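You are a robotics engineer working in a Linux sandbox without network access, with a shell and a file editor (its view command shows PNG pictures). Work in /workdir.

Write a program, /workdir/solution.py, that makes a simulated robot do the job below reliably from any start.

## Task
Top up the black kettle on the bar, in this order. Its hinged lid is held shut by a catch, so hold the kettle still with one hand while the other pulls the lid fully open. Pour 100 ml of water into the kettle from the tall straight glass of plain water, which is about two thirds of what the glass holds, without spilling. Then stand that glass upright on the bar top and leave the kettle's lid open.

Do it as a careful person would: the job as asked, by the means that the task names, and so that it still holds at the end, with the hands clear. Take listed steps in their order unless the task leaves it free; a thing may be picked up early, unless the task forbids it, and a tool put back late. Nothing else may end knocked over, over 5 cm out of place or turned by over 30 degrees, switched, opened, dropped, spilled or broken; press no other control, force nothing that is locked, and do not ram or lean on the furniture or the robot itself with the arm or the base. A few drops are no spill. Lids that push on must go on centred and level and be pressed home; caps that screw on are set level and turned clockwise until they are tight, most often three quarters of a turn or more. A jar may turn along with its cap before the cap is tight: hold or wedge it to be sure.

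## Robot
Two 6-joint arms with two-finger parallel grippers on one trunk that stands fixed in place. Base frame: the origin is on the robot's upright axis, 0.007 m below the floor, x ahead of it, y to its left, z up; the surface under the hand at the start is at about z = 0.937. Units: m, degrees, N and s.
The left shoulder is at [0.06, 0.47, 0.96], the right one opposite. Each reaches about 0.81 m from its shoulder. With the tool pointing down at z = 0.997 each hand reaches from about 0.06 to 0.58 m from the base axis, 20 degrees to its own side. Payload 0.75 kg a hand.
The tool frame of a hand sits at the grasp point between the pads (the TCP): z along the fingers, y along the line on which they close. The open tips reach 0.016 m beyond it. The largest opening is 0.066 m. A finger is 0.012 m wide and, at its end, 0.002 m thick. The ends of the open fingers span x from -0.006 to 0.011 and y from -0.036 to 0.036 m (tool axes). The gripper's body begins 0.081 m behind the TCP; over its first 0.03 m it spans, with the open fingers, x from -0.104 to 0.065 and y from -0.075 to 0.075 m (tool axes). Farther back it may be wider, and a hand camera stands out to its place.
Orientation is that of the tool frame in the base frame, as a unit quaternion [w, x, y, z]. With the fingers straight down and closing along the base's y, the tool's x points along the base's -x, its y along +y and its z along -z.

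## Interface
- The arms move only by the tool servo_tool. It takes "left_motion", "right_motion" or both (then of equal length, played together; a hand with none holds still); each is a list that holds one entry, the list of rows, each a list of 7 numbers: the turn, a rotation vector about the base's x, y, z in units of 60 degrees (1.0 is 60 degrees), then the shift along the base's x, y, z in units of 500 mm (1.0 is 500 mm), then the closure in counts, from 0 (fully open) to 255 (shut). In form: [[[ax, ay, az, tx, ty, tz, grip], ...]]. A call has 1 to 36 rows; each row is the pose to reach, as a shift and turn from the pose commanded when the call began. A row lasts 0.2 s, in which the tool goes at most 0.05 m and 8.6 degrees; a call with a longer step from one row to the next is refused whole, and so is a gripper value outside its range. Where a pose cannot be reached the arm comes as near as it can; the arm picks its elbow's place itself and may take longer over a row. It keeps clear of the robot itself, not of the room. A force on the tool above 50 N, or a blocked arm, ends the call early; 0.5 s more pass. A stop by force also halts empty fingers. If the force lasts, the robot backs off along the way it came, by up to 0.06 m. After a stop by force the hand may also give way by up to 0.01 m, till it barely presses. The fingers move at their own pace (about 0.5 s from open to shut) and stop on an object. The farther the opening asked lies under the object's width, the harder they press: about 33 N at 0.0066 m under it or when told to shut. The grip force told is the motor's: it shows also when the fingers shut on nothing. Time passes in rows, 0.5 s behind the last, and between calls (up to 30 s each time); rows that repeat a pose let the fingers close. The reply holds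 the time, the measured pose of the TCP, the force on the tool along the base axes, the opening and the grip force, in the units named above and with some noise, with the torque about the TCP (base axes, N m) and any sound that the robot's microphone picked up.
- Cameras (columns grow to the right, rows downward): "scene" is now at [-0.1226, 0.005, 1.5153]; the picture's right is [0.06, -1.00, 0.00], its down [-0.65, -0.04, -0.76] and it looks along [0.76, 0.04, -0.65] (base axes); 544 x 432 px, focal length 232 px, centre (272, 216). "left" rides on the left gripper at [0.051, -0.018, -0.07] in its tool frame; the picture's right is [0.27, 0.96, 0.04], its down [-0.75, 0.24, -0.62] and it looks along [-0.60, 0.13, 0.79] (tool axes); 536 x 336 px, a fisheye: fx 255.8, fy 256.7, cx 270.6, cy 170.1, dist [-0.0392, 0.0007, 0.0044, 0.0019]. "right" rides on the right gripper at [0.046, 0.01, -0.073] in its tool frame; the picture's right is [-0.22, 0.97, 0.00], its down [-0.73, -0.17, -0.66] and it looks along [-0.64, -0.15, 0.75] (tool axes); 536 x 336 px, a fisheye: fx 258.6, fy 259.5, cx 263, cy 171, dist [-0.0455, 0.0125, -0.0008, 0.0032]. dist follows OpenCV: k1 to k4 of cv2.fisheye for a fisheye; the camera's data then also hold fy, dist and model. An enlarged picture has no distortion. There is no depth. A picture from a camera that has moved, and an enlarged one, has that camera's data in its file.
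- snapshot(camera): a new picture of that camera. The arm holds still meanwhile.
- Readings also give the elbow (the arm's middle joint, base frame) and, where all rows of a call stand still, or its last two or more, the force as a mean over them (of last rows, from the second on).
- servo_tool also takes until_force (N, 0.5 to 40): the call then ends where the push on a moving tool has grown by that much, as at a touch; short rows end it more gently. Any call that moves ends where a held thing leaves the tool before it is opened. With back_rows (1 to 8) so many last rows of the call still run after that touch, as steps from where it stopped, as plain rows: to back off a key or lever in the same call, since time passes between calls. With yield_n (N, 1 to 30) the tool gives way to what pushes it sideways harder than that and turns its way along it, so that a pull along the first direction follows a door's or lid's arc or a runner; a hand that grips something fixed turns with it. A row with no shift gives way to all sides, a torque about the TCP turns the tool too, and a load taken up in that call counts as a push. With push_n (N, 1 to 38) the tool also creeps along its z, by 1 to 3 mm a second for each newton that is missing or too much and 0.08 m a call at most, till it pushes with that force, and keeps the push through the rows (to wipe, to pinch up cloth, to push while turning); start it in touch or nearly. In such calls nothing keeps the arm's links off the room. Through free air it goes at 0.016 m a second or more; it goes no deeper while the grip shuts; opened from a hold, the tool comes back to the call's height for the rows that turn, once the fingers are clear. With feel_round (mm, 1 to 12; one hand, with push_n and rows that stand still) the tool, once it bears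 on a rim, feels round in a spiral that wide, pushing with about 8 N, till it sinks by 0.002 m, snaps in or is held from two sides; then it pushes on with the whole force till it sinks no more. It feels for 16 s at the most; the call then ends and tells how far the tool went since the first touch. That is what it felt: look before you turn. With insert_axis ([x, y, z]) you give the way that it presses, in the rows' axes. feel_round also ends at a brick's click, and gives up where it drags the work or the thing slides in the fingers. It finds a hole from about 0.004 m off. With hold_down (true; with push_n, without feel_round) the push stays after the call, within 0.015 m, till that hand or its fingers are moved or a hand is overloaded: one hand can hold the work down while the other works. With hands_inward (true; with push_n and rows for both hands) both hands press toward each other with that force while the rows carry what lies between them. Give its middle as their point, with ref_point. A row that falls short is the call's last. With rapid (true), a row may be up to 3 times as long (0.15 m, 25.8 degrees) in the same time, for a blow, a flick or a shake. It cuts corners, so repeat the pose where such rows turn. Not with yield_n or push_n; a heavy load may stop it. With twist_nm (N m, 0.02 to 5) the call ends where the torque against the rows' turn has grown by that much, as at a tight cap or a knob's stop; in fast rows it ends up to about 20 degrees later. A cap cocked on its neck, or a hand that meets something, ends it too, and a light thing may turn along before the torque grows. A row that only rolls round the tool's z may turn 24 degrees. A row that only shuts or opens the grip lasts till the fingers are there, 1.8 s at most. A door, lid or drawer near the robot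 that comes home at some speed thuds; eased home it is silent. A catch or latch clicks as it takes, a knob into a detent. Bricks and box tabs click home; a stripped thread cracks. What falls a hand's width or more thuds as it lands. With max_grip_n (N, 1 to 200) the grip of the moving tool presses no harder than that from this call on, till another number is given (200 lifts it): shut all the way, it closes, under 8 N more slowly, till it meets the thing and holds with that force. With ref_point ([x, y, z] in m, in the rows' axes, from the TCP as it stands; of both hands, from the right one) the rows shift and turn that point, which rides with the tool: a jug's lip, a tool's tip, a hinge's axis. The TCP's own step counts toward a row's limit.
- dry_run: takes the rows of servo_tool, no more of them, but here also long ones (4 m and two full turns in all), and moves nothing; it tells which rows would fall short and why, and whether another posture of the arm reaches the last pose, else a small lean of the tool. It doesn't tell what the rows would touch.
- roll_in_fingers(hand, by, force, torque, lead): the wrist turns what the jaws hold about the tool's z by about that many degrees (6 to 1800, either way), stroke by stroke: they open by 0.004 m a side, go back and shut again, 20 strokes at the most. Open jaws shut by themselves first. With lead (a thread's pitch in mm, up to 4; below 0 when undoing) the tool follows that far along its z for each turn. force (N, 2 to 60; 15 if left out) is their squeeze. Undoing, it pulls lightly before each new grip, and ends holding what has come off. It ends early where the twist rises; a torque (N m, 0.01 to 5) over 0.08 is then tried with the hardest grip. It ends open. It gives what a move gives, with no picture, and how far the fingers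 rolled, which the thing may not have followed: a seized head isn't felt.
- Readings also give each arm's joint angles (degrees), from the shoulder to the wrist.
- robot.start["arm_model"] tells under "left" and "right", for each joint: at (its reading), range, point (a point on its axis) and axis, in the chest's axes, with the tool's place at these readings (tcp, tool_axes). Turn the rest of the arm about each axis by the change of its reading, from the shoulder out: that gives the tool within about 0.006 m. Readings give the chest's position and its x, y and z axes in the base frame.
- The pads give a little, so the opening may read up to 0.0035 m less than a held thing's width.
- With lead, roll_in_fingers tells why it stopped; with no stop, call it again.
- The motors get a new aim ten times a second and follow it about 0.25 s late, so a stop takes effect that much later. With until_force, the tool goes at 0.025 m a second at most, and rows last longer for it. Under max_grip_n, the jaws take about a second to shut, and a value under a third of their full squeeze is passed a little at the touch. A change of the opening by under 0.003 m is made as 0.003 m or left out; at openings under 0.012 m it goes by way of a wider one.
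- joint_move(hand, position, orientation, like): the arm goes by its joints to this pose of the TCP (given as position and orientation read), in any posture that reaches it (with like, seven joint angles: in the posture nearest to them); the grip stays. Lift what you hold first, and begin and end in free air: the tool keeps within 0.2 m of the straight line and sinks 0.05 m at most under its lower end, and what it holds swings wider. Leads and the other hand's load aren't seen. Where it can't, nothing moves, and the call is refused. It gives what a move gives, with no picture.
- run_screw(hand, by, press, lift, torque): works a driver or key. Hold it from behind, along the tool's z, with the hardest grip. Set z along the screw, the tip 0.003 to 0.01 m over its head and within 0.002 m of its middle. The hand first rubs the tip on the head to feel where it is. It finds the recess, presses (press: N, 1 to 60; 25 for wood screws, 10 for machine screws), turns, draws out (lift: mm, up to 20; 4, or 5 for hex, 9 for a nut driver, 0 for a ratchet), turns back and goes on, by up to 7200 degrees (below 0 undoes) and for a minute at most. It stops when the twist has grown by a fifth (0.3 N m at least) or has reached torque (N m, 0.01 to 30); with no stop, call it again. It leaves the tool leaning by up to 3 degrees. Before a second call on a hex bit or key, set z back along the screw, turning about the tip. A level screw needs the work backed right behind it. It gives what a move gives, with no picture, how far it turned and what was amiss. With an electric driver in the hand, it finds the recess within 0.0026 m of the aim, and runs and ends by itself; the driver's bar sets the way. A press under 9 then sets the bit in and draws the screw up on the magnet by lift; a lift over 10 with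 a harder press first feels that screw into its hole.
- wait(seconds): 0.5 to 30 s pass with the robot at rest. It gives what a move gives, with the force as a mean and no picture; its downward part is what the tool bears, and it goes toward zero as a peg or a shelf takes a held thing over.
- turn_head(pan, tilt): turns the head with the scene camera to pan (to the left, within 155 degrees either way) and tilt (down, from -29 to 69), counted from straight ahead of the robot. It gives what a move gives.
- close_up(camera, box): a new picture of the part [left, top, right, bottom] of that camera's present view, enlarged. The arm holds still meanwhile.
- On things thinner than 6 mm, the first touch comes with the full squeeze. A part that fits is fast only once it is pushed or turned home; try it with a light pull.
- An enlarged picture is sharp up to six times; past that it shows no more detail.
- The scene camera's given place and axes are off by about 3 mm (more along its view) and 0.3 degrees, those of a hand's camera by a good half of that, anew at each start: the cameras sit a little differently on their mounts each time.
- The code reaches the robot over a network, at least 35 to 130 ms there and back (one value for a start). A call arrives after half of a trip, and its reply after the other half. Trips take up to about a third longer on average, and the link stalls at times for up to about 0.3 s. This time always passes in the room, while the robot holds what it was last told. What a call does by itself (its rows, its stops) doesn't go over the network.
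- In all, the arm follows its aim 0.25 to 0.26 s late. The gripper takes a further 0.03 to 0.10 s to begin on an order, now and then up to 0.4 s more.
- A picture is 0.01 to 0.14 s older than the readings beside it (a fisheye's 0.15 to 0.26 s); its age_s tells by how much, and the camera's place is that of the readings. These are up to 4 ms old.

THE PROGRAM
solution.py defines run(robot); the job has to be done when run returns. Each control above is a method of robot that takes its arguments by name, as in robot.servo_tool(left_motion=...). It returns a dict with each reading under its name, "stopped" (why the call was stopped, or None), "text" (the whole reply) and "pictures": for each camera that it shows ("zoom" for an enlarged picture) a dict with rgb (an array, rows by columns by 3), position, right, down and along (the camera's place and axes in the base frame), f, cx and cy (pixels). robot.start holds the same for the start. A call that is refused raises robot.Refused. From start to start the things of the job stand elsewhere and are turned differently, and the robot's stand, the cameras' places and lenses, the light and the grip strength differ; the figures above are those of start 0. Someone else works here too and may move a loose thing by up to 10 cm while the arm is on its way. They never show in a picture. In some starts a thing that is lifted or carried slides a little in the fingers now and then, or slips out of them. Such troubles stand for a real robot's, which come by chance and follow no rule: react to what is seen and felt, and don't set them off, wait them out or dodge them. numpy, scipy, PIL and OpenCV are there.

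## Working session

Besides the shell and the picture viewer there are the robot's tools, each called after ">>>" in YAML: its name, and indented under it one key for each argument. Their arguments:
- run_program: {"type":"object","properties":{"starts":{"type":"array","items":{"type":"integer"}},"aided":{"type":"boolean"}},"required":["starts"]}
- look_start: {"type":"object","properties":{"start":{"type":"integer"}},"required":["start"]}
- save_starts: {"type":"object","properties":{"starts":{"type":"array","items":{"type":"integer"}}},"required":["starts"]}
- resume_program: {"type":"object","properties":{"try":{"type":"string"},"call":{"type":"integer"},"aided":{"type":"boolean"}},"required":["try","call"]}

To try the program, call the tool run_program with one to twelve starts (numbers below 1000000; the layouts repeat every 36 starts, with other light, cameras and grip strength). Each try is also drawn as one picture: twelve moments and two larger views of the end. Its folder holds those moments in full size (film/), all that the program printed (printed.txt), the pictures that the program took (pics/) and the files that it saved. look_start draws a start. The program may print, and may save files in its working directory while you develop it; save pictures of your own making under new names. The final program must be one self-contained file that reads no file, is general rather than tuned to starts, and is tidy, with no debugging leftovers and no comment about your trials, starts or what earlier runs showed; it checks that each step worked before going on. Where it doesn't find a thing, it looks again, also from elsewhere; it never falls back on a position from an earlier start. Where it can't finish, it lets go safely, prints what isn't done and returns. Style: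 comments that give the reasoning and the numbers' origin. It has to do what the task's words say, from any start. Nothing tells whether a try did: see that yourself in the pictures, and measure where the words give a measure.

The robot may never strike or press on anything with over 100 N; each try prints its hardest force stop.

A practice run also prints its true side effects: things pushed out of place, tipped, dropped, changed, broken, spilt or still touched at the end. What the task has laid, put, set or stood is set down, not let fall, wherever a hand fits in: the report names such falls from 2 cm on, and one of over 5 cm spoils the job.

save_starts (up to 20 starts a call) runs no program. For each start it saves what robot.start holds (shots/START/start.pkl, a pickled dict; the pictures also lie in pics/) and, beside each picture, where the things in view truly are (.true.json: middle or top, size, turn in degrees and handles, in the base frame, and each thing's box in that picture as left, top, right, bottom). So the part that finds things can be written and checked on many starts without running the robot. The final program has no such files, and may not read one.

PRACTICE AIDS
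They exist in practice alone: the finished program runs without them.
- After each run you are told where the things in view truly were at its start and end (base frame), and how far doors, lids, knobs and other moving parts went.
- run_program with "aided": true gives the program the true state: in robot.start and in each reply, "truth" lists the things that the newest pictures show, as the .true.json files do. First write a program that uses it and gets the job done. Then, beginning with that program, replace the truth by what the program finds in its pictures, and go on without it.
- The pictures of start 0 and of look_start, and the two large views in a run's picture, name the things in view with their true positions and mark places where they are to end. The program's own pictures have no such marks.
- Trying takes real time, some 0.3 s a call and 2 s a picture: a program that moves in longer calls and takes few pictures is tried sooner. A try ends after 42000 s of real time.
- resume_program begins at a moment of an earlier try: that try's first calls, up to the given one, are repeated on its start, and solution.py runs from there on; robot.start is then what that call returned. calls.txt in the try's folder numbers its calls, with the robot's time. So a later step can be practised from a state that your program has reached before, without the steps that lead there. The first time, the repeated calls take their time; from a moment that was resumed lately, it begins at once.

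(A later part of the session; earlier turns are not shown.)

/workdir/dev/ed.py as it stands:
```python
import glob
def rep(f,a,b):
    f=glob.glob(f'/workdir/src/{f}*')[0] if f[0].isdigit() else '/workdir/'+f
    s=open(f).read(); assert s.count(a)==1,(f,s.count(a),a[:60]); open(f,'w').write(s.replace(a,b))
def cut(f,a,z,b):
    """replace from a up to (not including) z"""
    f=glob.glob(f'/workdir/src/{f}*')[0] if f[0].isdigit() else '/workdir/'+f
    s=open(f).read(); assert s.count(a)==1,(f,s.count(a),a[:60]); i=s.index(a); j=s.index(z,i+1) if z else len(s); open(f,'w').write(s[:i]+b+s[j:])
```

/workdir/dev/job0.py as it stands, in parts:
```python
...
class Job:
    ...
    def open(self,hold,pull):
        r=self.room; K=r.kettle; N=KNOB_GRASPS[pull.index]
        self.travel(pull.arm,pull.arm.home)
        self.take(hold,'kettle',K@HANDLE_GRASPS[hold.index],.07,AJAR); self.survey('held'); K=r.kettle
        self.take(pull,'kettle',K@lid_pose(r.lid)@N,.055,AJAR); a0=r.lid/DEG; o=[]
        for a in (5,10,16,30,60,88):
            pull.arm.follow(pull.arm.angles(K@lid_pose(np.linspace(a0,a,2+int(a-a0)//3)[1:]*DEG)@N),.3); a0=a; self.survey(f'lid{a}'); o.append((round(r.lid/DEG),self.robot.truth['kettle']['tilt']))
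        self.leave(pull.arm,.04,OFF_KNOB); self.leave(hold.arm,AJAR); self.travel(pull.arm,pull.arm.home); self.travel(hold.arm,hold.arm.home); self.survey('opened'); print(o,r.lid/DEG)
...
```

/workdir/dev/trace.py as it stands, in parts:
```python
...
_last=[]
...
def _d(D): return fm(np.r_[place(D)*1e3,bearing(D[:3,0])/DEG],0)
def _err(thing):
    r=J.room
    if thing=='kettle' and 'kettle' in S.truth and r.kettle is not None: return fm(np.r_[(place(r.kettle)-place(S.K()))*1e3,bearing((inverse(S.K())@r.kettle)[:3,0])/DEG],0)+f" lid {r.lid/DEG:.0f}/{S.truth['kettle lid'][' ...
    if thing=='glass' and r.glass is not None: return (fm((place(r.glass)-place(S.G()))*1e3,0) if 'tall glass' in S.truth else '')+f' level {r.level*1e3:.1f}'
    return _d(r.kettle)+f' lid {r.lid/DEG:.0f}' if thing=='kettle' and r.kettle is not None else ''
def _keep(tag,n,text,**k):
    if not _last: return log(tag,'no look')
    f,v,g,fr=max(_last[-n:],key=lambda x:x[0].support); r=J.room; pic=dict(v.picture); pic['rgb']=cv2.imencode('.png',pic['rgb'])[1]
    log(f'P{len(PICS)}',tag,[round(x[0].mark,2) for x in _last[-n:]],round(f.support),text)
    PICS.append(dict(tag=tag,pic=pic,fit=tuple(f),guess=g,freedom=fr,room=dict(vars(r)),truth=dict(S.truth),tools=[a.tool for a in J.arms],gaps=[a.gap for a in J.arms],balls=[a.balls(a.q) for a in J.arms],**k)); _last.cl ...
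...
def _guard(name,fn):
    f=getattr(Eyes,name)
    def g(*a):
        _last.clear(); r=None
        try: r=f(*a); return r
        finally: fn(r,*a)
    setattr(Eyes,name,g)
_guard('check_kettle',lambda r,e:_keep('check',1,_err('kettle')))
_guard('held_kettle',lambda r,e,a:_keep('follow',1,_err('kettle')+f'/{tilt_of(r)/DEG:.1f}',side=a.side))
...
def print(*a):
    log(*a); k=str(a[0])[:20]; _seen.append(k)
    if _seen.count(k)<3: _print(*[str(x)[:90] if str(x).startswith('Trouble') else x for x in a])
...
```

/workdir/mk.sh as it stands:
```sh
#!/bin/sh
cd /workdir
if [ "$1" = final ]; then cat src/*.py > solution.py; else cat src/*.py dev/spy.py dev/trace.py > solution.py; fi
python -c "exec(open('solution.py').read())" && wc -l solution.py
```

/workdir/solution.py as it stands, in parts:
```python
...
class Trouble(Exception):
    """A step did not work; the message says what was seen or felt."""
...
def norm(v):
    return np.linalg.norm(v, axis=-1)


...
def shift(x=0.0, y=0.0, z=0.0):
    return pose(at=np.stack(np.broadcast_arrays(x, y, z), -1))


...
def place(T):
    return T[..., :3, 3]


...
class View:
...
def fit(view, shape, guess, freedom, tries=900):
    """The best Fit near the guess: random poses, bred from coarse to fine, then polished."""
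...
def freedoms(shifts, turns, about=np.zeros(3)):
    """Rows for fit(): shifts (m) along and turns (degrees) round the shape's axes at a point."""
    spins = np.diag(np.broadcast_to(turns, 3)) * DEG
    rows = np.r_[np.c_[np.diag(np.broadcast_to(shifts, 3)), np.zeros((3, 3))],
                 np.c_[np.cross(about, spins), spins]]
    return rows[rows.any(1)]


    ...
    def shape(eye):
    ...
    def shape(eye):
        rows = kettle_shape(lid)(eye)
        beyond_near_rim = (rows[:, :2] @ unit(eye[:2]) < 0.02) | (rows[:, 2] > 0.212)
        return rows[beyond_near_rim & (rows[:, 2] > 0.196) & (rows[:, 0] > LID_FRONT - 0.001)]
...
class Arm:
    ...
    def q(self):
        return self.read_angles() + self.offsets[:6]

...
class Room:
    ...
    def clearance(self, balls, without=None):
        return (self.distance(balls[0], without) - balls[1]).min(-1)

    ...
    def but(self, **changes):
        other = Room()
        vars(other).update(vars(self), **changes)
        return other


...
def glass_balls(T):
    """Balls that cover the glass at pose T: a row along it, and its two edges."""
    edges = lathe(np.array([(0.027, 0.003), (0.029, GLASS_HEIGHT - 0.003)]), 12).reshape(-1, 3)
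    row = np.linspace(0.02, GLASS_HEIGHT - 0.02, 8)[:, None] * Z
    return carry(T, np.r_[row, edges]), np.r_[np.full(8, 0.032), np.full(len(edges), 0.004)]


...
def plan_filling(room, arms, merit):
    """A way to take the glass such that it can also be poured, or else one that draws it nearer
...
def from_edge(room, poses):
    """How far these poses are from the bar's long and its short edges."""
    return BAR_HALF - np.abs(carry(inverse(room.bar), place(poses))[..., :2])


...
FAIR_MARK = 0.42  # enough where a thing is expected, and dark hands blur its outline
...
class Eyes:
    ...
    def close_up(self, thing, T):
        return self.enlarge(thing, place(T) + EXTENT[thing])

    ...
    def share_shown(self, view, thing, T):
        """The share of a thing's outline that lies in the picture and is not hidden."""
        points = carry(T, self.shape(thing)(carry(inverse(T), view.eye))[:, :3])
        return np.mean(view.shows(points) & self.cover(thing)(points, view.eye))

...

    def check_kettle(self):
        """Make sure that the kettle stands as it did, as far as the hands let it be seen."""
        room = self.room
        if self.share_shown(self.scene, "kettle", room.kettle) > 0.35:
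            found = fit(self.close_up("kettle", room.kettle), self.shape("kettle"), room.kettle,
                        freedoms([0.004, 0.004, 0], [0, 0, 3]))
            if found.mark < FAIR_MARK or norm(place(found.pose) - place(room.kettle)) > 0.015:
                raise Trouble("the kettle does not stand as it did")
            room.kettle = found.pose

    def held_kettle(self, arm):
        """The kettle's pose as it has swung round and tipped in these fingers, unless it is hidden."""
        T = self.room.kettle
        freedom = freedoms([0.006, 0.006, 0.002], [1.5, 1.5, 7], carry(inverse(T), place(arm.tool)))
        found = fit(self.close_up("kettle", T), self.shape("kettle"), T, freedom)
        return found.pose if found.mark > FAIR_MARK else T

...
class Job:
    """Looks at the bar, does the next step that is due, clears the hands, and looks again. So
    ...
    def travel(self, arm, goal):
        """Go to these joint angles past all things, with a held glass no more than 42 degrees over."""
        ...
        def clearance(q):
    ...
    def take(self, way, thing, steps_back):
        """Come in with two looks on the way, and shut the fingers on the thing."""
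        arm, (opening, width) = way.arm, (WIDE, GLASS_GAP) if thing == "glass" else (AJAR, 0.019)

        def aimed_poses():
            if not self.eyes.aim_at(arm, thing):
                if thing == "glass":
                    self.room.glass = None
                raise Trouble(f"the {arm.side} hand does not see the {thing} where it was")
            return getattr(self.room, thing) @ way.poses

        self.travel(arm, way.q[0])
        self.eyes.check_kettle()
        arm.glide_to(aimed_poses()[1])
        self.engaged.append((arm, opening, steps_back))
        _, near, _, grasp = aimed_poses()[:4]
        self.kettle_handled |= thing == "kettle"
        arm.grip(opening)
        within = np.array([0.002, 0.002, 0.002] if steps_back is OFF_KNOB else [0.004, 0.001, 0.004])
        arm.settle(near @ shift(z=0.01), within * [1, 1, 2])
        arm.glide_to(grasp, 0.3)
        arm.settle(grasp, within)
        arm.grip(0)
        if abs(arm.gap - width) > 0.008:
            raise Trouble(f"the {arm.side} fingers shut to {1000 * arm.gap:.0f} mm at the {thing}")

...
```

```bash
cd /workdir && python - <<'E'
exec(open('dev/ed.py').read())
cut('80','    def check_kettle','    def held_kettle','''    def check(self, thing):
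        """Make sure that nobody has moved a thing, as far as the hands let it be seen."""
        T = getattr(self.room, thing)
        if self.share_shown(self.scene, thing, T) > 0.4:
            found = fit(self.close_up(thing, T), self.shape(thing), T, freedoms([0.004, 0.004, 0], [0, 0, 3]))
            if found.mark < FAIR_MARK or norm(place(found.pose) - place(T)) > 0.015:
                raise Trouble(f"the {thing} does not stand as it did")
            if thing == "kettle":
                self.room.kettle = found.pose

''')
rep('90','''        def aimed_poses():
''','''        def aimed_poses():
            self.eyes.check(thing)
''')
rep('90','''        self.travel(arm, way.q[0])
        self.eyes.check_kettle()
''','''        self.travel(arm, way.q[0])
        self.eyes.check("kettle" if thing == "glass" else "glass")
''')
rep('90','self.eyes.check_kettle()','self.eyes.check("kettle")')
rep('dev/trace.py',"_guard('check_kettle',lambda r,e:_keep('check',1,_err('kettle')))","_guard('check',lambda r,e,th:_keep('check' if th=='kettle' else 'check glass',1,_err(th)+f' sh{e.share_shown(e.scene,th,getattr(e.room,th)):.2f}'+(f' d{1e3*norm(place(_last[-1][0].pose)-place(_last[-1][2])):.0f}' if _last else '')))")
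E
cat > dev/inject.py <<'E'

# make the belief wrong by 5..10 cm just before the plan, as if the thing were moved while the arm is on its way
_rng=np.random.default_rng(); _done=set(); _adv=Job.advance
def _advance(j):
    r=j.room; th='kettle' if r.lid<1 else 'glass'
    if th not in _done and (th=='kettle' or plan_filling(r,j.arms,.35)):
        for _ in range(40):
            a=_rng.uniform(0,6.28); D=shift(*(_rng.uniform(.05,.1)*np.array([np.cos(a),np.sin(a)]))); T=D@getattr(r,th); u=r.but(**{th:T})
            if from_edge(u,T).min()>.09 and u.clearance(glass_balls(shift(z=.03)@u.glass),'glass')>.03 and (th=='kettle' or plan_filling(u,j.arms,.35)):
                setattr(r,th,T); print('INJECT',th,_d(D)); break
        if th=='kettle': r.kettle_home=r.kettle
        _done.add(th)
    return _adv(j)
Job.advance=_advance
E
./mk.sh; cat dev/inject.py >> solution.py
```

```text
1975 solution.py
```

>>> run_program:
  starts: [147,151,163,170]
  aided: true

```text
start 147: the program ran to its end; ended at 419 s after 193 calls; force stops 0; side effects: none; picture: runs/053_start147/film.png
truly, at the start (base frame, m): kettle middle [0.379, -0.086, 1.027], turned -152.0 degrees; kettle lid middle [0.404, -0.073, 1.128], turned to -0.0 degrees (shut 0.0, open 82.0); tall glass middle [0.609, 0.307, 1.005], turned 136.0 degrees; bar top top [0.635, 0.004, 0.93], turned -94.0 degrees; light switch rocker middle [0.453, -0.746, 1.292], turned to 7.0 degrees (shut -7.0, open 7.0); green bottle cap middle [0.678, -0.528, 1.023], turned -120.0 degrees; hip flask cap middle [0.686, -0.428, 1.022], turned -113.0 degrees; green-capped bottle middle [0.678, -0.528, 0.976], turned -120.0 degrees; round hip flask middle [0.686, -0.428, 0.977], turned -113.0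 degrees
truly, at the end (base frame, m): kettle middle [0.382, -0.09, 1.027], turned -154.0 degrees; kettle lid middle [0.362, -0.1, 1.186], turned to 81.8 degrees (shut 0.0, open 82.0); tall glass middle [0.604, 0.309, 1.005], turned 128.0 degrees; bar top top [0.635, 0.004, 0.93], turned -94.0 degrees; light switch rocker middle [0.453, -0.746, 1.292], turned to 7.0 degrees (shut -7.0, open 7.0)
truly, parts that move: kettle lid turns from 0 (shut) to 82 (open) degrees: -0 at the start, -0 to 82 on the way, 81.8 at the end; light switch rocker turns from -7 (shut) to 7 (open) degrees: 7 at the start, 7 to 7 on the way, 7 at the end; right bar cupboard drawer slides from 0 (shut) to 455 (open) mm: 0 at the start, 0 to 0 on the way, 0 at the end; kettle switch turns from 0 (shut) to 14 (open) degrees: -0 at the start, -0 to -0 on the way, 0 at the end; top left bar cupboard drawer slides from 0 (shut) to 455 (open) mm: 0 at the start, 0 to 0 on the way, 0 at the end; gift box lid turns from 0 (shut) to 170 (open) degrees: -0 at the start, -0 to -0 on the way, -0 at the end; second left bar cupboard drawer slides from 0 (shut) to 455 (open) mm: 0 at the start, 0 to 0 on the way, 0 at the end
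Done: about 115 ml poured.
O r60 Pl r-61 [73.1 58.1 32.3] scene [73.4 29.9]

start 151: the program ran to its end; ended at 603 s after 293 calls; force stops 0; side effects: none; picture: runs/053_start151/film.png
truly, at the start (base frame, m): kettle middle [0.393, -0.128, 1.036], turned 94.0 degrees; kettle lid middle [0.395, -0.156, 1.137], turned to -0.0 degrees (shut 0.0, open 82.0); tall glass middle [0.5, 0.089, 1.013], turned -133.0 degrees; bar top top [0.635, -0.025, 0.938], turned -86.0 degrees
truly, at the end (base frame, m): kettle middle [0.398, -0.125, 1.036], turned 99.0 degrees; kettle lid middle [0.394, -0.103, 1.194], turned to 81.9 degrees (shut 0.0, open 82.0); tall glass middle [0.5, 0.09, 1.013], turned -142.0 degrees; bar top top [0.635, -0.025, 0.938], turned -86.0 degrees
truly, parts that move: kettle lid turns from 0 (shut) to 82 (open) degrees: -0 at the start, -0 to 82 on the way, 81.9 at the end; kettle switch turns from 0 (shut) to 14 (open) degrees: -0 at the start, -0 to -0 on the way, 0 at the end; top left bar cupboard drawer slides from 0 (shut) to 455 (open) mm: 0 at the start, 0 to 0 on the way, 0 at the end; right bar cupboard drawer slides from 0 (shut) to 455 (open) mm: 0 at the start, 0 to 0 on the way, 0 at the end; gift box lid turns from 0 (shut) to 170 (open) degrees: -0 at the start, -0 to -0 on the way, -0 at the end; second left bar cupboard drawer slides from 0 (shut) to 455 (open) mm: 0 at the start, 0 to 0 on the way, 0 at the end
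Done: about 103 ml poured.
O r107 r67 Pl r-53 r-104 [71.0 56.3 33.8] scene [72.2 33.2]

start 163: the program ran to its end; ended at 430 s after 191 calls; force stops 0; side effects: none; picture: runs/053_start163/film.png
truly, at the start (base frame, m): kettle middle [0.422, 0.005, 1.021], turned -94.0 degrees; kettle lid middle [0.424, 0.033, 1.122], turned to -0.0 degrees (shut 0.0, open 82.0); tall glass middle [0.416, 0.39, 0.998], turned 4.0 degrees; bar top top [0.651, 0.189, 0.923], turned -87.0 degrees; light switch rocker middle [0.563, -0.577, 1.286], turned to 7.0 degrees (shut -7.0, open 7.0); top left bar cupboard drawer middle [0.506, 0.481, 0.771], slid to 0.0 (shut 0.0, open 0.455)
truly, at the end (base frame, m): kettle middle [0.423, 0.005, 1.021], turned -101.0 degrees; kettle lid middle [0.419, -0.017, 1.18], turned to 81.9 degrees (shut 0.0, open 82.0); tall glass middle [0.418, 0.388, 0.998], turned 4.0 degrees; bar top top [0.651, 0.189, 0.923], turned -87.0 degrees; light switch rocker middle [0.563, -0.577, 1.286], turned to 7.0 degrees (shut -7.0, open 7.0)
truly, parts that move: kettle lid turns from 0 (shut) to 82 (open) degrees: -0 at the start, -0 to 82 on the way, 81.9 at the end; light switch rocker turns from -7 (shut) to 7 (open) degrees: 7 at the start, 7 to 7 on the way, 7 at the end; top left bar cupboard drawer slides from 0 (shut) to 455 (open) mm: 0 at the start, 0 to 0 on the way, 0 at the end; kettle switch turns from 0 (shut) to 14 (open) degrees: -0 at the start, -0 to -0 on the way, 0 at the end; right bar cupboard drawer slides from 0 (shut) to 455 (open) mm: 0 at the start, 0 to 0 on the way, 0 at the end; gift box lid turns from 0 (shut) to 170 (open) degrees: -0 at the start, -0 to -0 on the way, -0 at the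 end; second left bar cupboard drawer slides from 0 (shut) to 455 (open) mm: 0 at the start, 0 to 0 on the way, 0 at the end
Done: about 104 ml poured.
r-15 O Pl r20 [70.7 53.6 37.1 32.9] scene [72.8 33.5]

start 170: the program ran to its end; ended at 461 s after 224 calls; force stops 0; side effects: none; picture: runs/053_start170/film.png
truly, at the start (base frame, m): kettle middle [0.483, -0.011, 1.024], turned -45.0 degrees; kettle lid middle [0.464, 0.01, 1.124], turned to -0.0 degrees (shut 0.0, open 82.0); tall glass middle [0.534, 0.445, 1.001], turned 166.0 degrees; bar top top [0.659, 0.157, 0.926], turned -91.0 degrees; light switch rocker middle [0.513, -0.6, 1.289], turned to 7.0 degrees (shut -7.0, open 7.0); kettle switch middle [0.432, -0.096, 0.948], turned to -0.0 degrees (shut 0.0, open 14.0)
truly, at the end (base frame, m): kettle middle [0.479, -0.012, 1.024], turned -45.0 degrees; kettle lid middle [0.495, -0.027, 1.182], turned to 81.9 degrees (shut 0.0, open 82.0); tall glass middle [0.535, 0.445, 1.001], turned 167.0 degrees; bar top top [0.659, 0.157, 0.926], turned -91.0 degrees; light switch rocker middle [0.513, -0.6, 1.289], turned to 7.0 degrees (shut -7.0, open 7.0)
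truly, parts that move: kettle lid turns from 0 (shut) to 82 (open) degrees: -0 at the start, -0 to 82 on the way, 81.9 at the end; light switch rocker turns from -7 (shut) to 7 (open) degrees: 7 at the start, 7 to 7 on the way, 7 at the end; kettle switch turns from 0 (shut) to 14 (open) degrees: -0 at the start, -0 to -0 on the way, 0 at the end; right bar cupboard drawer slides from 0 (shut) to 455 (open) mm: 0 at the start, 0 to 0 on the way, 0 at the end; gift box lid turns from 0 (shut) to 170 (open) degrees: -0 at the start, -0 to -0 on the way, -0 at the end; top left bar cupboard drawer slides from 0 (shut) to 455 (open) mm: 0 at the start, 0 to 0 on the way, 0 at the end; second left bar cupboard drawer slides from 0 (shut) to 455 (open) mm: 0 at the start, 0 to 0 on the way, 0 at the end
Done: about 102 ml poured.
r-75 O Pl r75 [71.6 53.9 36.5] scene [73.4 34.7]
```

```bash
cd /workdir && ls && cat mk.sh && cat dev/inject.py && wc -l src/*.py && ls runs 2>/dev/null | tail -5
```

```text
dev
mk.sh
mont.py
pics
runs
shots
solution.py
src
src_v1
src_v2
src_v3
src_v4
start0
tab.py
tab2.py
#!/bin/sh
cd /workdir
if [ "$1" = final ]; then cat src/*.py > solution.py; else cat src/*.py dev/spy.py dev/trace.py > solution.py; fi
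python -c "exec(open('solution.py').read())" && wc -l solution.py

# make the belief wrong by 5..10 cm just before the plan, as if the thing were moved while the arm is on its way
_rng=np.random.default_rng(); _done=set(); _adv=Job.advance
def _advance(j):
    r=j.room; th='kettle' if r.lid<1 else 'glass'
    if th not in _done and (th=='kettle' or plan_filling(r,j.arms,.35)):
        for _ in range(40):
            a=_rng.uniform(0,6.28); D=shift(*(_rng.uniform(.05,.1)*np.array([np.cos(a),np.sin(a)]))); T=D@getattr(r,th); u=r.but(**{th:T})
            if from_edge(u,T).min()>.09 and u.clearance(glass_balls(shift(z=.03)@u.glass),'glass')>.03 and (th=='kettle' or plan_filling(u,j.arms,.35)):
                setattr(r,th,T); print('INJECT',th,_d(D)); break
        if th=='kettle': r.kettle_home=r.kettle
        _done.add(th)
    return _adv(j)
Job.advance=_advance
  207 src/10_geometry.py
  220 src/20_vision.py
  110 src/30_kettle.py
   64 src/40_glass.py
  220 src/50_arm.py
  141 src/60_room.py
  108 src/65_find.py
  276 src/70_plans.py
  168 src/80_eyes.py
  327 src/90_job.py
 1841 total
052_start162
053_start147
053_start151
053_start163
053_start170
```

```bash
cd /workdir && cat src/80_eyes.py
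```

```text
# ---------------------------------------------------------------- keeping an eye on the room
GOOD_MARK = 0.48  # right fits get 0.55 to 0.85, outlines on the wrong thing stay under 0.45
IN_VIEW = 0.72  # the share of a thing that has to show for it to be recognised
FAIR_MARK = 0.42  # enough where a thing is expected, and dark hands blur its outline


def box(low, high):
    return np.stack(grid(*zip(low, high)), -1)


EXTENT = {"kettle": box((-0.05, -0.15, -0.01), (0.05, 0.15, 0.3)),
          "glass": box((-0.04, -0.07, -0.01), (0.04, 0.07, 0.16))}


class Eyes:
    """Takes pictures and brings the room, the arms' offsets and the load up to date."""

    def __init__(self, robot, room, arms):
        self.robot, self.room, self.arms = robot, room, arms
        self.scene = View(robot.start["pictures"]["scene"])

    def turn_head(self, pan):
        self.robot.turn_head(pan=pan, tilt=38)
        self.scene = View(self.robot.snapshot(camera="scene")["pictures"]["scene"])

    def cover(self, thing, looking=None):
        """The function that tells which points of a thing neither an arm nor the kettle hides."""
        balls = (arm.balls(arm.q) for arm in self.arms if arm is not looking)
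        centres, radii = (np.concatenate(part) for part in zip(*balls))
        kettle, lid = self.room.kettle, self.room.lid

        def unhidden(points, eye):
            rays = unit(points - eye)
            along = np.clip(rays @ (centres - eye).T, 0, norm(points - eye)[:, None])
            free = np.all(norm(eye + along[..., None] * rays[:, None] - centres) > radii, 1)
            if thing == "kettle" or kettle is None:
                return free
            return free & in_sight(points, eye, lambda p: to_kettle(carry(inverse(kettle), p), lid), -0.002)
        return unhidden

    def enlarge(self, thing, points):
        """The View of the least part of the scene that holds these points."""
        at, size = self.scene.pixels(points), self.scene.size
        half = size / 2 * np.clip((np.ptp(at, axis=0) / size).max(), 1 / 6, 0.7)
        middle = np.clip((at.min(0) + at.max(0)) / 2, half, size - half)
        reply = self.robot.close_up(camera="scene", box=np.r_[middle - half, middle + half].round().tolist())
        return View(reply["pictures"]["zoom"], self.cover(thing))

    def close_up(self, thing, T):
        return self.enlarge(thing, place(T) + EXTENT[thing])

    def shape(self, thing):
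        return kettle_shape(self.room.lid) if thing == "kettle" else glass_shape(self.room.level)

    def share_shown(self, view, thing, T):
        """The share of a thing's outline that lies in the picture and is not hidden."""
        points = carry(T, self.shape(thing)(carry(inverse(T), view.eye))[:, :3])
        return np.mean(view.shows(points) & self.cover(thing)(points, view.eye))

    def find_bar(self):
        for pan in (None, 0, -25, 25):
            if pan is not None:
                self.turn_head(pan)
            found = fit_bar(self.scene)
            if found.mark > GOOD_MARK:
                self.room.bar = found.pose
                return
        raise Trouble("the bar is not to be seen")

    def recognise(self, view, thing, guess):
        """Whether the thing shows near the guess; if so, the room takes it in."""
        room = self.room
        if thing == "glass":
            found, level = fit_glass(view, guess, room.level)
            if found.mark > GOOD_MARK:
                room.glass, room.level = pose(at=place(found.pose)), level
        else:  # its size in the picture also tells the height of the bar, the first time
            found, lid = fit_kettle(view, guess, 0.012 if room.kettle is None else 0.0005)
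            if found.mark > GOOD_MARK:
                room.kettle, room.lid, room.bar[2, 3] = found.pose, lid, found.pose[2, 3]
        return found.mark > GOOD_MARK

    def shows_at(self, thing, guess):
        return (self.share_shown(self.scene, thing, guess) > IN_VIEW
                and self.recognise(self.close_up(thing, guess), thing, guess))

    def guesses(self, view, thing):
        shape = round_kettle_shape if thing == "kettle" else self.shape(thing)
        fits = [fit(view, shape, guess, freedoms([0.006, 0.006, 0.003], 0), 200)
                for guess in likely_places(view, self.room.bar, shape, 8)]
        return [found.pose for found in sorted(fits, key=lambda found: -found.support)[:2] if found.mark > 0.3]

    def search(self, thing):
        """Go over the bar in three enlarged parts; returns whether the thing was found."""
        for middle in (-0.05, 0.3, -0.35) if thing == "kettle" else (0.2, -0.1, -0.35):
            part = box((-0.34, middle - 0.28, 0), (0.1, middle + 0.28, 0.2))
            view = self.enlarge(thing, carry(self.room.bar, part))
            if any(self.shows_at(thing, guess) for guess in self.guesses(view, thing)):
                return True
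        return False

    def search_from(self, arm, thing):
        """Look for the thing with a hand's camera; returns whether it was found."""
        if thing == "glass":
            self.aim_at(arm, "kettle")
        view = arm.view(self.cover(thing, arm))
        return any(self.shows_at(thing, guess) or self.recognise(view, thing, guess)
                   for guess in self.guesses(view, thing))

    def check(self, thing):
        """Make sure that nobody has moved a thing, as far as the hands let it be seen."""
        T = getattr(self.room, thing)
        if self.share_shown(self.scene, thing, T) > 0.4:
            found = fit(self.close_up(thing, T), self.shape(thing), T, freedoms([0.004, 0.004, 0], [0, 0, 3]))
            if found.mark < FAIR_MARK or norm(place(found.pose) - place(T)) > 0.015:
                raise Trouble(f"the {thing} does not stand as it did")
            if thing == "kettle":
                self.room.kettle = found.pose

    def held_kettle(self, arm):
        """The kettle's pose as it has swung round and tipped in these fingers, unless it is hidden."""
        T = self.room.kettle
        freedom = freedoms([0.006, 0.006, 0.002], [1.5, 1.5, 7], carry(inverse(T), place(arm.tool)))
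        found = fit(self.close_up("kettle", T), self.shape("kettle"), T, freedom)
        return found.pose if found.mark > FAIR_MARK else T

    def aim_at(self, arm, thing):
        """Correct an arm's readings by how its camera sees a thing; returns whether it did.

        The kettle is the landmark. The glass shows its place better from close by than from
        the head, so there most of a sideways miss is put down to the glass.
        """
        view, T = arm.view(self.cover(thing, arm)), getattr(self.room, thing)
        loose = 0.008 if thing == "glass" else 0.001
        freedom = np.r_[arm.freedom(T), freedoms([loose, loose, 0], 0)]
        found = strongest(fit(view, self.shape(thing), T, width * freedom) for width in (0.8, 1.6))
        if thing == "kettle":
            found = fit_in_depth(view, self.shape(thing), found)
        if found.mark < GOOD_MARK:
            return False
        in_tool, middle = inverse(arm.tool) @ found.pose, shift(z=0.06) if thing == "glass" else shift(0.03, 0, 0.17)
        turns = np.array([1, 1, 1e5] if thing == "glass" else [0.5, 0.5, 1]) * DEG
        arm.calibrate(T @ middle, found.pose @ middle, np.r_[loose, loose, 0.001, turns])
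        if thing == "glass":
            self.room.glass = shift(*(place(arm.tool @ in_tool @ middle) - place(T))[:2]) @ T
        return True

    def check_load(self, arm):
        """See how the held glass sits in the fingers; returns the View and the glass's pose.
        After a slide of 15 mm it is nearly off the pads, and its water sinks out of the picture."""
        view, pinch = arm.view(), carry(LOADS[0], GRIP_HEIGHT * Z)
        above = GLASS_HEIGHT - carry(inverse(arm.load), pinch)[2]
        found = fit_held_glass(view, arm.tool @ arm.load, above, arm.gap > arm.last_gap + 0.00025)
        arm.last_gap = arm.gap
        if found.mark < GOOD_MARK:
            raise Trouble("the glass is not to be seen in the hand")
        arm.load = inverse(arm.tool) @ found.pose
        slid = norm(carry(arm.load, GRIP_HEIGHT * Z) - pinch)
        if slid > 0.015:
            raise Trouble(f"the glass has slid by {1000 * slid:.0f} mm in the fingers")
        return view, found.pose

    def gauge(self, arm):
        """The level in the held glass. From so close it looks 1.5 mm lower than from the head."""
        arm.wait(1.5)  # till the water is still
        return read_level(*self.check_load(arm), self.room.level - 0.0015) + 0.0015
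```

```bash
cd /workdir && cat src/90_job.py
```

```text
# ---------------------------------------------------------------- the job
WANTED = 100  # ml
NEAR_ENOUGH = 5  # ml, what the level can be read to; twice as much is worth taking the glass again
ML_PER_M = 2640  # the glass's inner section, of radius 29 mm
DRY_TILT = 55 * DEG  # nothing runs out yet
SAFE_DROP = 1.5 * DEG  # if the kettle drops back onto its foot by 2 degrees, its lid falls shut
BACK = (shift(z=-0.1),)


def tilt_for(level):
    """The tilt that leaves this level in the glass: 76 degrees for 50 mm, and 3.4 mm a degree."""
    return (76 + (0.0504 - level) / 0.0034) * DEG


class Job:
    """Looks at the bar, does the next step that is due, clears the hands, and looks again. So
    each step is checked by the next look, and what went wrong is due once more."""

    def __init__(self, robot):
        self.robot, self.room, readings = robot, Room(), dict(robot.start)
        self.arms = left, right = [Arm(robot, readings, side) for side in SHOULDER]
        left.other, right.other = right, left
        self.eyes = Eyes(robot, self.room, self.arms)
        self.engaged = []  # for each hand at a thing: its arm, its opening and its steps back
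        self.first_level = None  # of the water, when the glass was first lifted
        self.kettle_handled = False  # since it was last surveyed

    @property
    def poured(self):
        return ML_PER_M * (self.first_level - self.room.level) if self.first_level else 0.0

    def work(self):
        patience = 40  # a job takes 3 to 10 steps; when it runs out, the hands still get clear
        while patience > -10:
            try:
                if self.room.bar is None:
                    self.eyes.find_bar()
                self.clear_hands()
                self.survey()
                if patience <= 0 or not self.advance():
                    break
                patience -= 1
            except (Trouble, self.robot.Refused) as trouble:
                print(f"Trouble: {trouble}")
                patience -= 3
        self.report()

    def advance(self):
        """Do the next step; returns False where none is left."""
        room, arms = self.room, self.arms
        if room.lid < FULLY_OPEN:
            plan = plan_opening(room, arms, 0.45)
            if plan:
                self.open_lid(*plan)
            elif ways(room, "kettle", arms, *HANDLE_GRASPS[room.lid]):
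                self.move_kettle(plan_move(room, arms, lambda there: plan_opening(there, arms, 0.7)))
            else:
                self.move_kettle(plan_spin(room, arms), OFF_KNOB)
        elif self.poured < WANTED - 2 * NEAR_ENOUGH:
            way, liftable = plan_filling(room, arms, 0.35) or (None, False)
            if liftable:
                self.fill(way)
            elif way:
                self.lead(way, "glass", BACK)
            else:
                self.move_kettle(plan_move(room, arms, lambda there: plan_filling(there, arms, 0.65)))
        else:
            astray = room.astray(room.kettle)
            way = astray > 0.55 and plan_move(
                room, arms, lambda there: room.astray(there.kettle) < min(0.85, astray - 0.15))
            if not way and astray < 0.9:
                return False
            self.move_kettle(way)
        return True

    def report(self):
        room = self.room
        undone = [text for text, done in (
            ("the lid is not open", room.lid == FULLY_OPEN),
            (f"{self.poured:.0f} ml are poured, not {WANTED}", abs(self.poured - WANTED) < 15),
            ("the glass is not seen to stand on the bar", room.glass is not None and not room.carried),
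            ("the kettle is not in its place", room.kettle is not None and room.astray(room.kettle) < 1),
        ) if not done]
        print(f"Not done: {'; '.join(undone)}." if undone else f"Done: about {self.poured:.0f} ml poured.")

    def survey(self):
        room, before = self.room, self.room.kettle
        self.locate("kettle")
        if before is None:
            room.kettle_home = room.kettle
        elif not self.kettle_handled and norm(place(room.kettle) - place(before)) > 0.015:
            room.kettle_home = room.kettle @ inverse(before) @ room.kettle_home  # someone moved it
        self.kettle_handled = False
        self.locate("glass")

    def locate(self, thing):
        """Look where the thing was, then all over the bar, then from either side with the hands."""
        room, eyes, last = self.room, self.eyes, getattr(self.room, thing)
        if last is not None and (eyes.share_shown(eyes.scene, thing, last) <= IN_VIEW and thing == "glass"
                                 or eyes.shows_at(thing, last)):
            return
        if thing == "glass":
            room.glass = None
        if eyes.search(thing):
            return
        for arm in self.arms:
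            self.travel(arm, arm.angles(lookout(room, arm)))
            found = eyes.search_from(arm, thing)
            self.travel(arm, arm.rest)
            if found:
                return
        raise Trouble(f"the {thing} is not to be seen")

    def travel(self, arm, goal):
        """Go to these joint angles past all things, with a held glass no more than 42 degrees over."""
        still = arm.other.balls(arm.other.q)

        def clearance(q):
            balls = arm.balls(q)
            spare = np.minimum(self.room.clearance(balls), apart(balls, still))
            if arm.load is None:
                return spare
            upright = tilt_of(tool_pose(arm.side, q) @ arm.load) < 42 * DEG
            borne = burden(q) < max(arm.strength, burden(arm.q), burden(goal)) + 0.03
            return np.where(upright & borne, spare, -1)

        if not arm.aim_known:
            arm.jump(arm.aim)
        arm.follow(route(arm, goal, clearance), 1.0 if arm.load is None else 0.5)

    def take(self, way, thing, steps_back):
        """Come in with two looks on the way, and shut the fingers on the thing."""
        arm, (opening, width) = way.arm, (WIDE, GLASS_GAP) if thing == "glass" else (AJAR, 0.019)

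        def aimed_poses():
            self.eyes.check(thing)
            if not self.eyes.aim_at(arm, thing):
                if thing == "glass":
                    self.room.glass = None
                raise Trouble(f"the {arm.side} hand does not see the {thing} where it was")
            return getattr(self.room, thing) @ way.poses

        self.travel(arm, way.q[0])
        self.eyes.check("kettle" if thing == "glass" else "glass")
        arm.glide_to(aimed_poses()[1])
        self.engaged.append((arm, opening, steps_back))
        _, near, _, grasp = aimed_poses()[:4]
        self.kettle_handled |= thing == "kettle"
        arm.grip(opening)
        within = np.array([0.002, 0.002, 0.002] if steps_back is OFF_KNOB else [0.004, 0.001, 0.004])
        arm.settle(near @ shift(z=0.01), within * [1, 1, 2])
        arm.glide_to(grasp, 0.3)
        arm.settle(grasp, within)
        arm.grip(0)
        if abs(arm.gap - width) > 0.008:
            raise Trouble(f"the {arm.side} fingers shut to {1000 * arm.gap:.0f} mm at the {thing}")

    def clear_hands(self):
        """Set down what is carried, let go, the hand that came last first, and draw back."""
        while self.engaged:
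            arm, opening, steps_back = self.engaged[-1]
            if arm.load is not None and arm.gap > GLASS_GAP / 2:
                try:
                    self.set_down(arm, place(self.room.glass))
                except Trouble:  # even a stalled arm can still go down
                    self.set_down(arm, place(arm.tool @ arm.load))
            arm.load, self.room.carried = None, False
            self.engaged.pop()
            arm.grip(opening)
            for T in arm.tool @ steps_back:
                arm.glide_to(T, 0.3)
        for arm in self.arms:
            if arm.closure:
                arm.grip(WIDE)
            if sweep(arm.q - arm.rest) > 0.04:
                self.travel(arm, arm.rest)

    def move_kettle(self, way, steps_back=BACK):
        """Slide the kettle along a way. Where there is none, more room may give one."""
        if way:
            return self.lead(way, "kettle", steps_back)
        between = norm(place(self.room.glass) - place(self.room.kettle))
        way = between < 0.4 and plan_draw(self.room, self.arms, between + 0.12)
        if not way:
            raise Trouble("the hands cannot bring the kettle to where it is needed")
        return self.lead(way, "glass", BACK)

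    def lead(self, way, thing, steps_back):
        """Slide a thing over the bar along a way, as long as it follows the hand to 20 degrees.
        The hand bears down a little, since 4 N upward tip the kettle."""
        self.take(way, thing, steps_back)
        room, arm, start = self.room, way.arm, getattr(self.room, thing)
        hold = inverse(start) @ arm.tool
        tools = start @ shift(z=-0.003) @ way.poses[3:-2] @ inverse(way.poses[3]) @ hold
        for pair in zip(tools, tools[1:]):
            in_tool = inverse(arm.tool) @ getattr(room, thing)
            arm.glide_through(pair, 0.15 if thing == "glass" else 0.3)
            setattr(room, thing, standing(arm.tool @ in_tool, start[2, 3]))
            if thing == "kettle":
                room.kettle = standing(self.eyes.held_kettle(arm), start[2, 3])
                if abs(rotvec(room.kettle @ hold @ inverse(arm.tool))[2]) > 20 * DEG:
                    break
        else:
            arm.settle(tools[-1], np.array([0.02, 0.005, 0.005]))
        arm.glide_to(shift(z=tools[-1, 2, 3] - arm.tool[2, 3]) @ arm.tool, 0.1)
        if thing == "kettle":
            self.right_kettle(arm)

    def right_kettle(self, arm):
        """If the hand holds the kettle tipped, ease it back round the edge of its foot."""
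        for _ in range(3):
            seen = self.eyes.held_kettle(arm)
            if tilt_of(seen) < SAFE_DROP:
                break
            way = unit(seen[:3, 2] * [1, 1, 0])
            edge = pose(at=place(seen) + BODY[1][0] * way)
            back = edge @ turn(np.cross(way, Z), tilt_of(seen)) @ inverse(edge)
            arm.glide_to(shift(z=-0.002) @ back @ arm.tool, 0.1)

    def open_lid(self, hold, pull):
        """Swing the lid to its stop, and ease back till the hand no longer tips the kettle by it."""
        self.take(hold, "kettle", BACK)
        self.take(pull, "kettle", OFF_KNOB)
        angle = self.free_catch(hold.arm, pull.arm)
        self.room.lid = FULLY_OPEN  # so the hands go round it, till the next look tells
        for end in OVERPULL - np.array([0, 3, 6]) * DEG:
            swing = lid_pose(np.linspace(angle, end, 2 + int(abs(end - angle) / (2 * DEG)))[1:])
            pull.arm.glide_through([pull.arm.tool, *self.room.kettle @ swing @ pull.poses[3]], 0.3)
            angle = end
            if not pull.arm.wound_up and tilt_of(self.eyes.held_kettle(hold.arm)) < 1.3 * SAFE_DROP:
                break

    def free_catch(self, holder, opener):
        """A stiff catch holds more than the kettle weighs, and a pull on the lid's arc would tip
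        the kettle. So the hands strain against each other: the knob up and forward, the handle
        back and down. Pulled much harder than 12 N, the pads slide off the knob; so they roll
        toward the hinge instead, which wedges the knob and prises the lid up. Returns its angle."""
        easy, held, shut = holder.aim, holder.tool, opener.tool
        back, hinge = self.room.kettle[:3, :2].T
        for effort in range(6, 43, 3):  # newtons, and beyond the pull's limit degrees
            pull, brace = min(effort, 12), min(effort, 27)
            holder.strain(held, brace * (0.4 * back - 0.3 * Z))
            rolled = pose(turn(hinge, (effort - pull) * DEG)[:3, :3] @ shut[:3, :3], place(shut))
            opener.strain(rolled, pull * Z - 0.4 * brace * back)
            risen = opener.tool[2, 3] - shut[2, 3]
            if risen > min(0.0004 * effort, 0.008):  # more than pads and kettle give
                holder.ease_to(easy)
                return risen / norm(KNOB - HINGE)
        opener.ease_to(opener.read_angles())
        holder.ease_to(easy)
        raise Trouble("the lid's catch does not give")

    def fill(self, way):
        room, arm = self.room, way.arm
        self.take(way, "glass", BACK)
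        heading, grasp = turn(Z, bearing(way.poses[3][:3, 2])), arm.tool
        arm.load, room.glass, room.carried = inverse(way.poses[3]) @ heading, room.glass @ heading, True
        arm.glide_to(shift(z=0.025) @ grasp, 0.2)
        if arm.stalled:
            arm.strength = 0.95 * burden(arm.q)
            arm.glide_to(shift(z=-0.003) @ grasp, 0.1)
            arm.load = None
            raise Trouble(f"the {arm.side} arm cannot lift the glass this far out")
        arm.glide_to(LIFT @ grasp, 0.2)
        self.eyes.check_load(arm)
        poses, costs, styles = pour_styles(arm.load)
        for pour in ways(room, "kettle", [arm], poses, costs, laden=5):
            self.travel(arm, pour.q[0])
            return self.pour(arm, styles[pour.index])
        raise Trouble("the glass cannot be tipped over the kettle as it sits in the hand")

    def pour(self, arm, style):
        """Pour about half, read the level, and pour the rest at the tilt that this has taught."""
        def tip(end, step):
            start = tilt_of(arm.tool @ arm.load)
            tilts = np.linspace(start, end, 2 + int(abs(end - start) / step))[1:]
            tools = self.room.kettle @ tipped(*style, tilts) @ inverse(arm.load)
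            arm.follow(arm.angles(tools), 0.5)
            arm.settle(tools[-1], 0.006)

        # The level is known from the standing glass, so it tells how deep the glass hangs.
        self.first_level = self.first_level or self.room.level
        arm.load = arm.load @ shift(z=self.eyes.gauge(arm) - self.room.level)
        extra = 0.0
        for aim in (55, WANTED, WANTED, WANTED):
            if self.poured < aim - NEAR_ENOUGH:
                self.eyes.check("kettle")
                level = self.first_level - aim / ML_PER_M
                tilt = min(tilt_for(level) + extra, MOST_TILT)
                try:
                    tip(DRY_TILT, 3 * DEG)
                    self.eyes.check_load(arm)
                    tip(tilt, 1 * DEG)
                    self.room.level = level
                    arm.wait(4)  # till the stream has dried up
                finally:
                    tip(LEAST_TILT, 3 * DEG)
                self.room.level = self.eyes.gauge(arm)
                extra = tilt - tilt_for(self.room.level)

    def set_down(self, arm, around):
        """Stand the glass at this place of the bar, or else as near to it as there is room."""
        room, (x, y) = self.room, grid(*[np.arange(-5, 6) * 0.03] * 2)
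        for spot in shift(around[0] + x, around[1] + y, room.glass[2, 3])[np.argsort(np.hypot(x, y))]:
            there = room.but(glass=spot @ pose(room.glass[:3, :3]))
            clear = room.clearance(glass_balls(LIFT @ spot)) > 0.012 and from_edge(room, spot).min() > 0.05
            found = clear and glass_ways(there, arm, arm.load)
            if found:
                break
        else:
            raise Trouble("there is no room to stand the glass")
        self.travel(arm, found[0].q[-1])
        with suppress(Trouble):
            self.eyes.check_load(arm)
        room.glass = there.glass @ turn(Z, bearing(found[0].poses[3][:3, 2]))
        tool = room.glass @ inverse(arm.load)
        # The arm is soft, a third of a newton a millimetre, so it can feel its way down.
        steps = [arm.tool, *shift(z=np.arange(0.018, room.bar[2, 3] - tool[2, 3] - 0.02, -0.007)) @ tool]
        for pair in zip(steps, steps[1:]):
            arm.glide_through(pair, 0.12)
            if arm.propped:
                return
        raise Trouble("the glass does not come to stand")


def run(robot):
    Job(robot).work()
```

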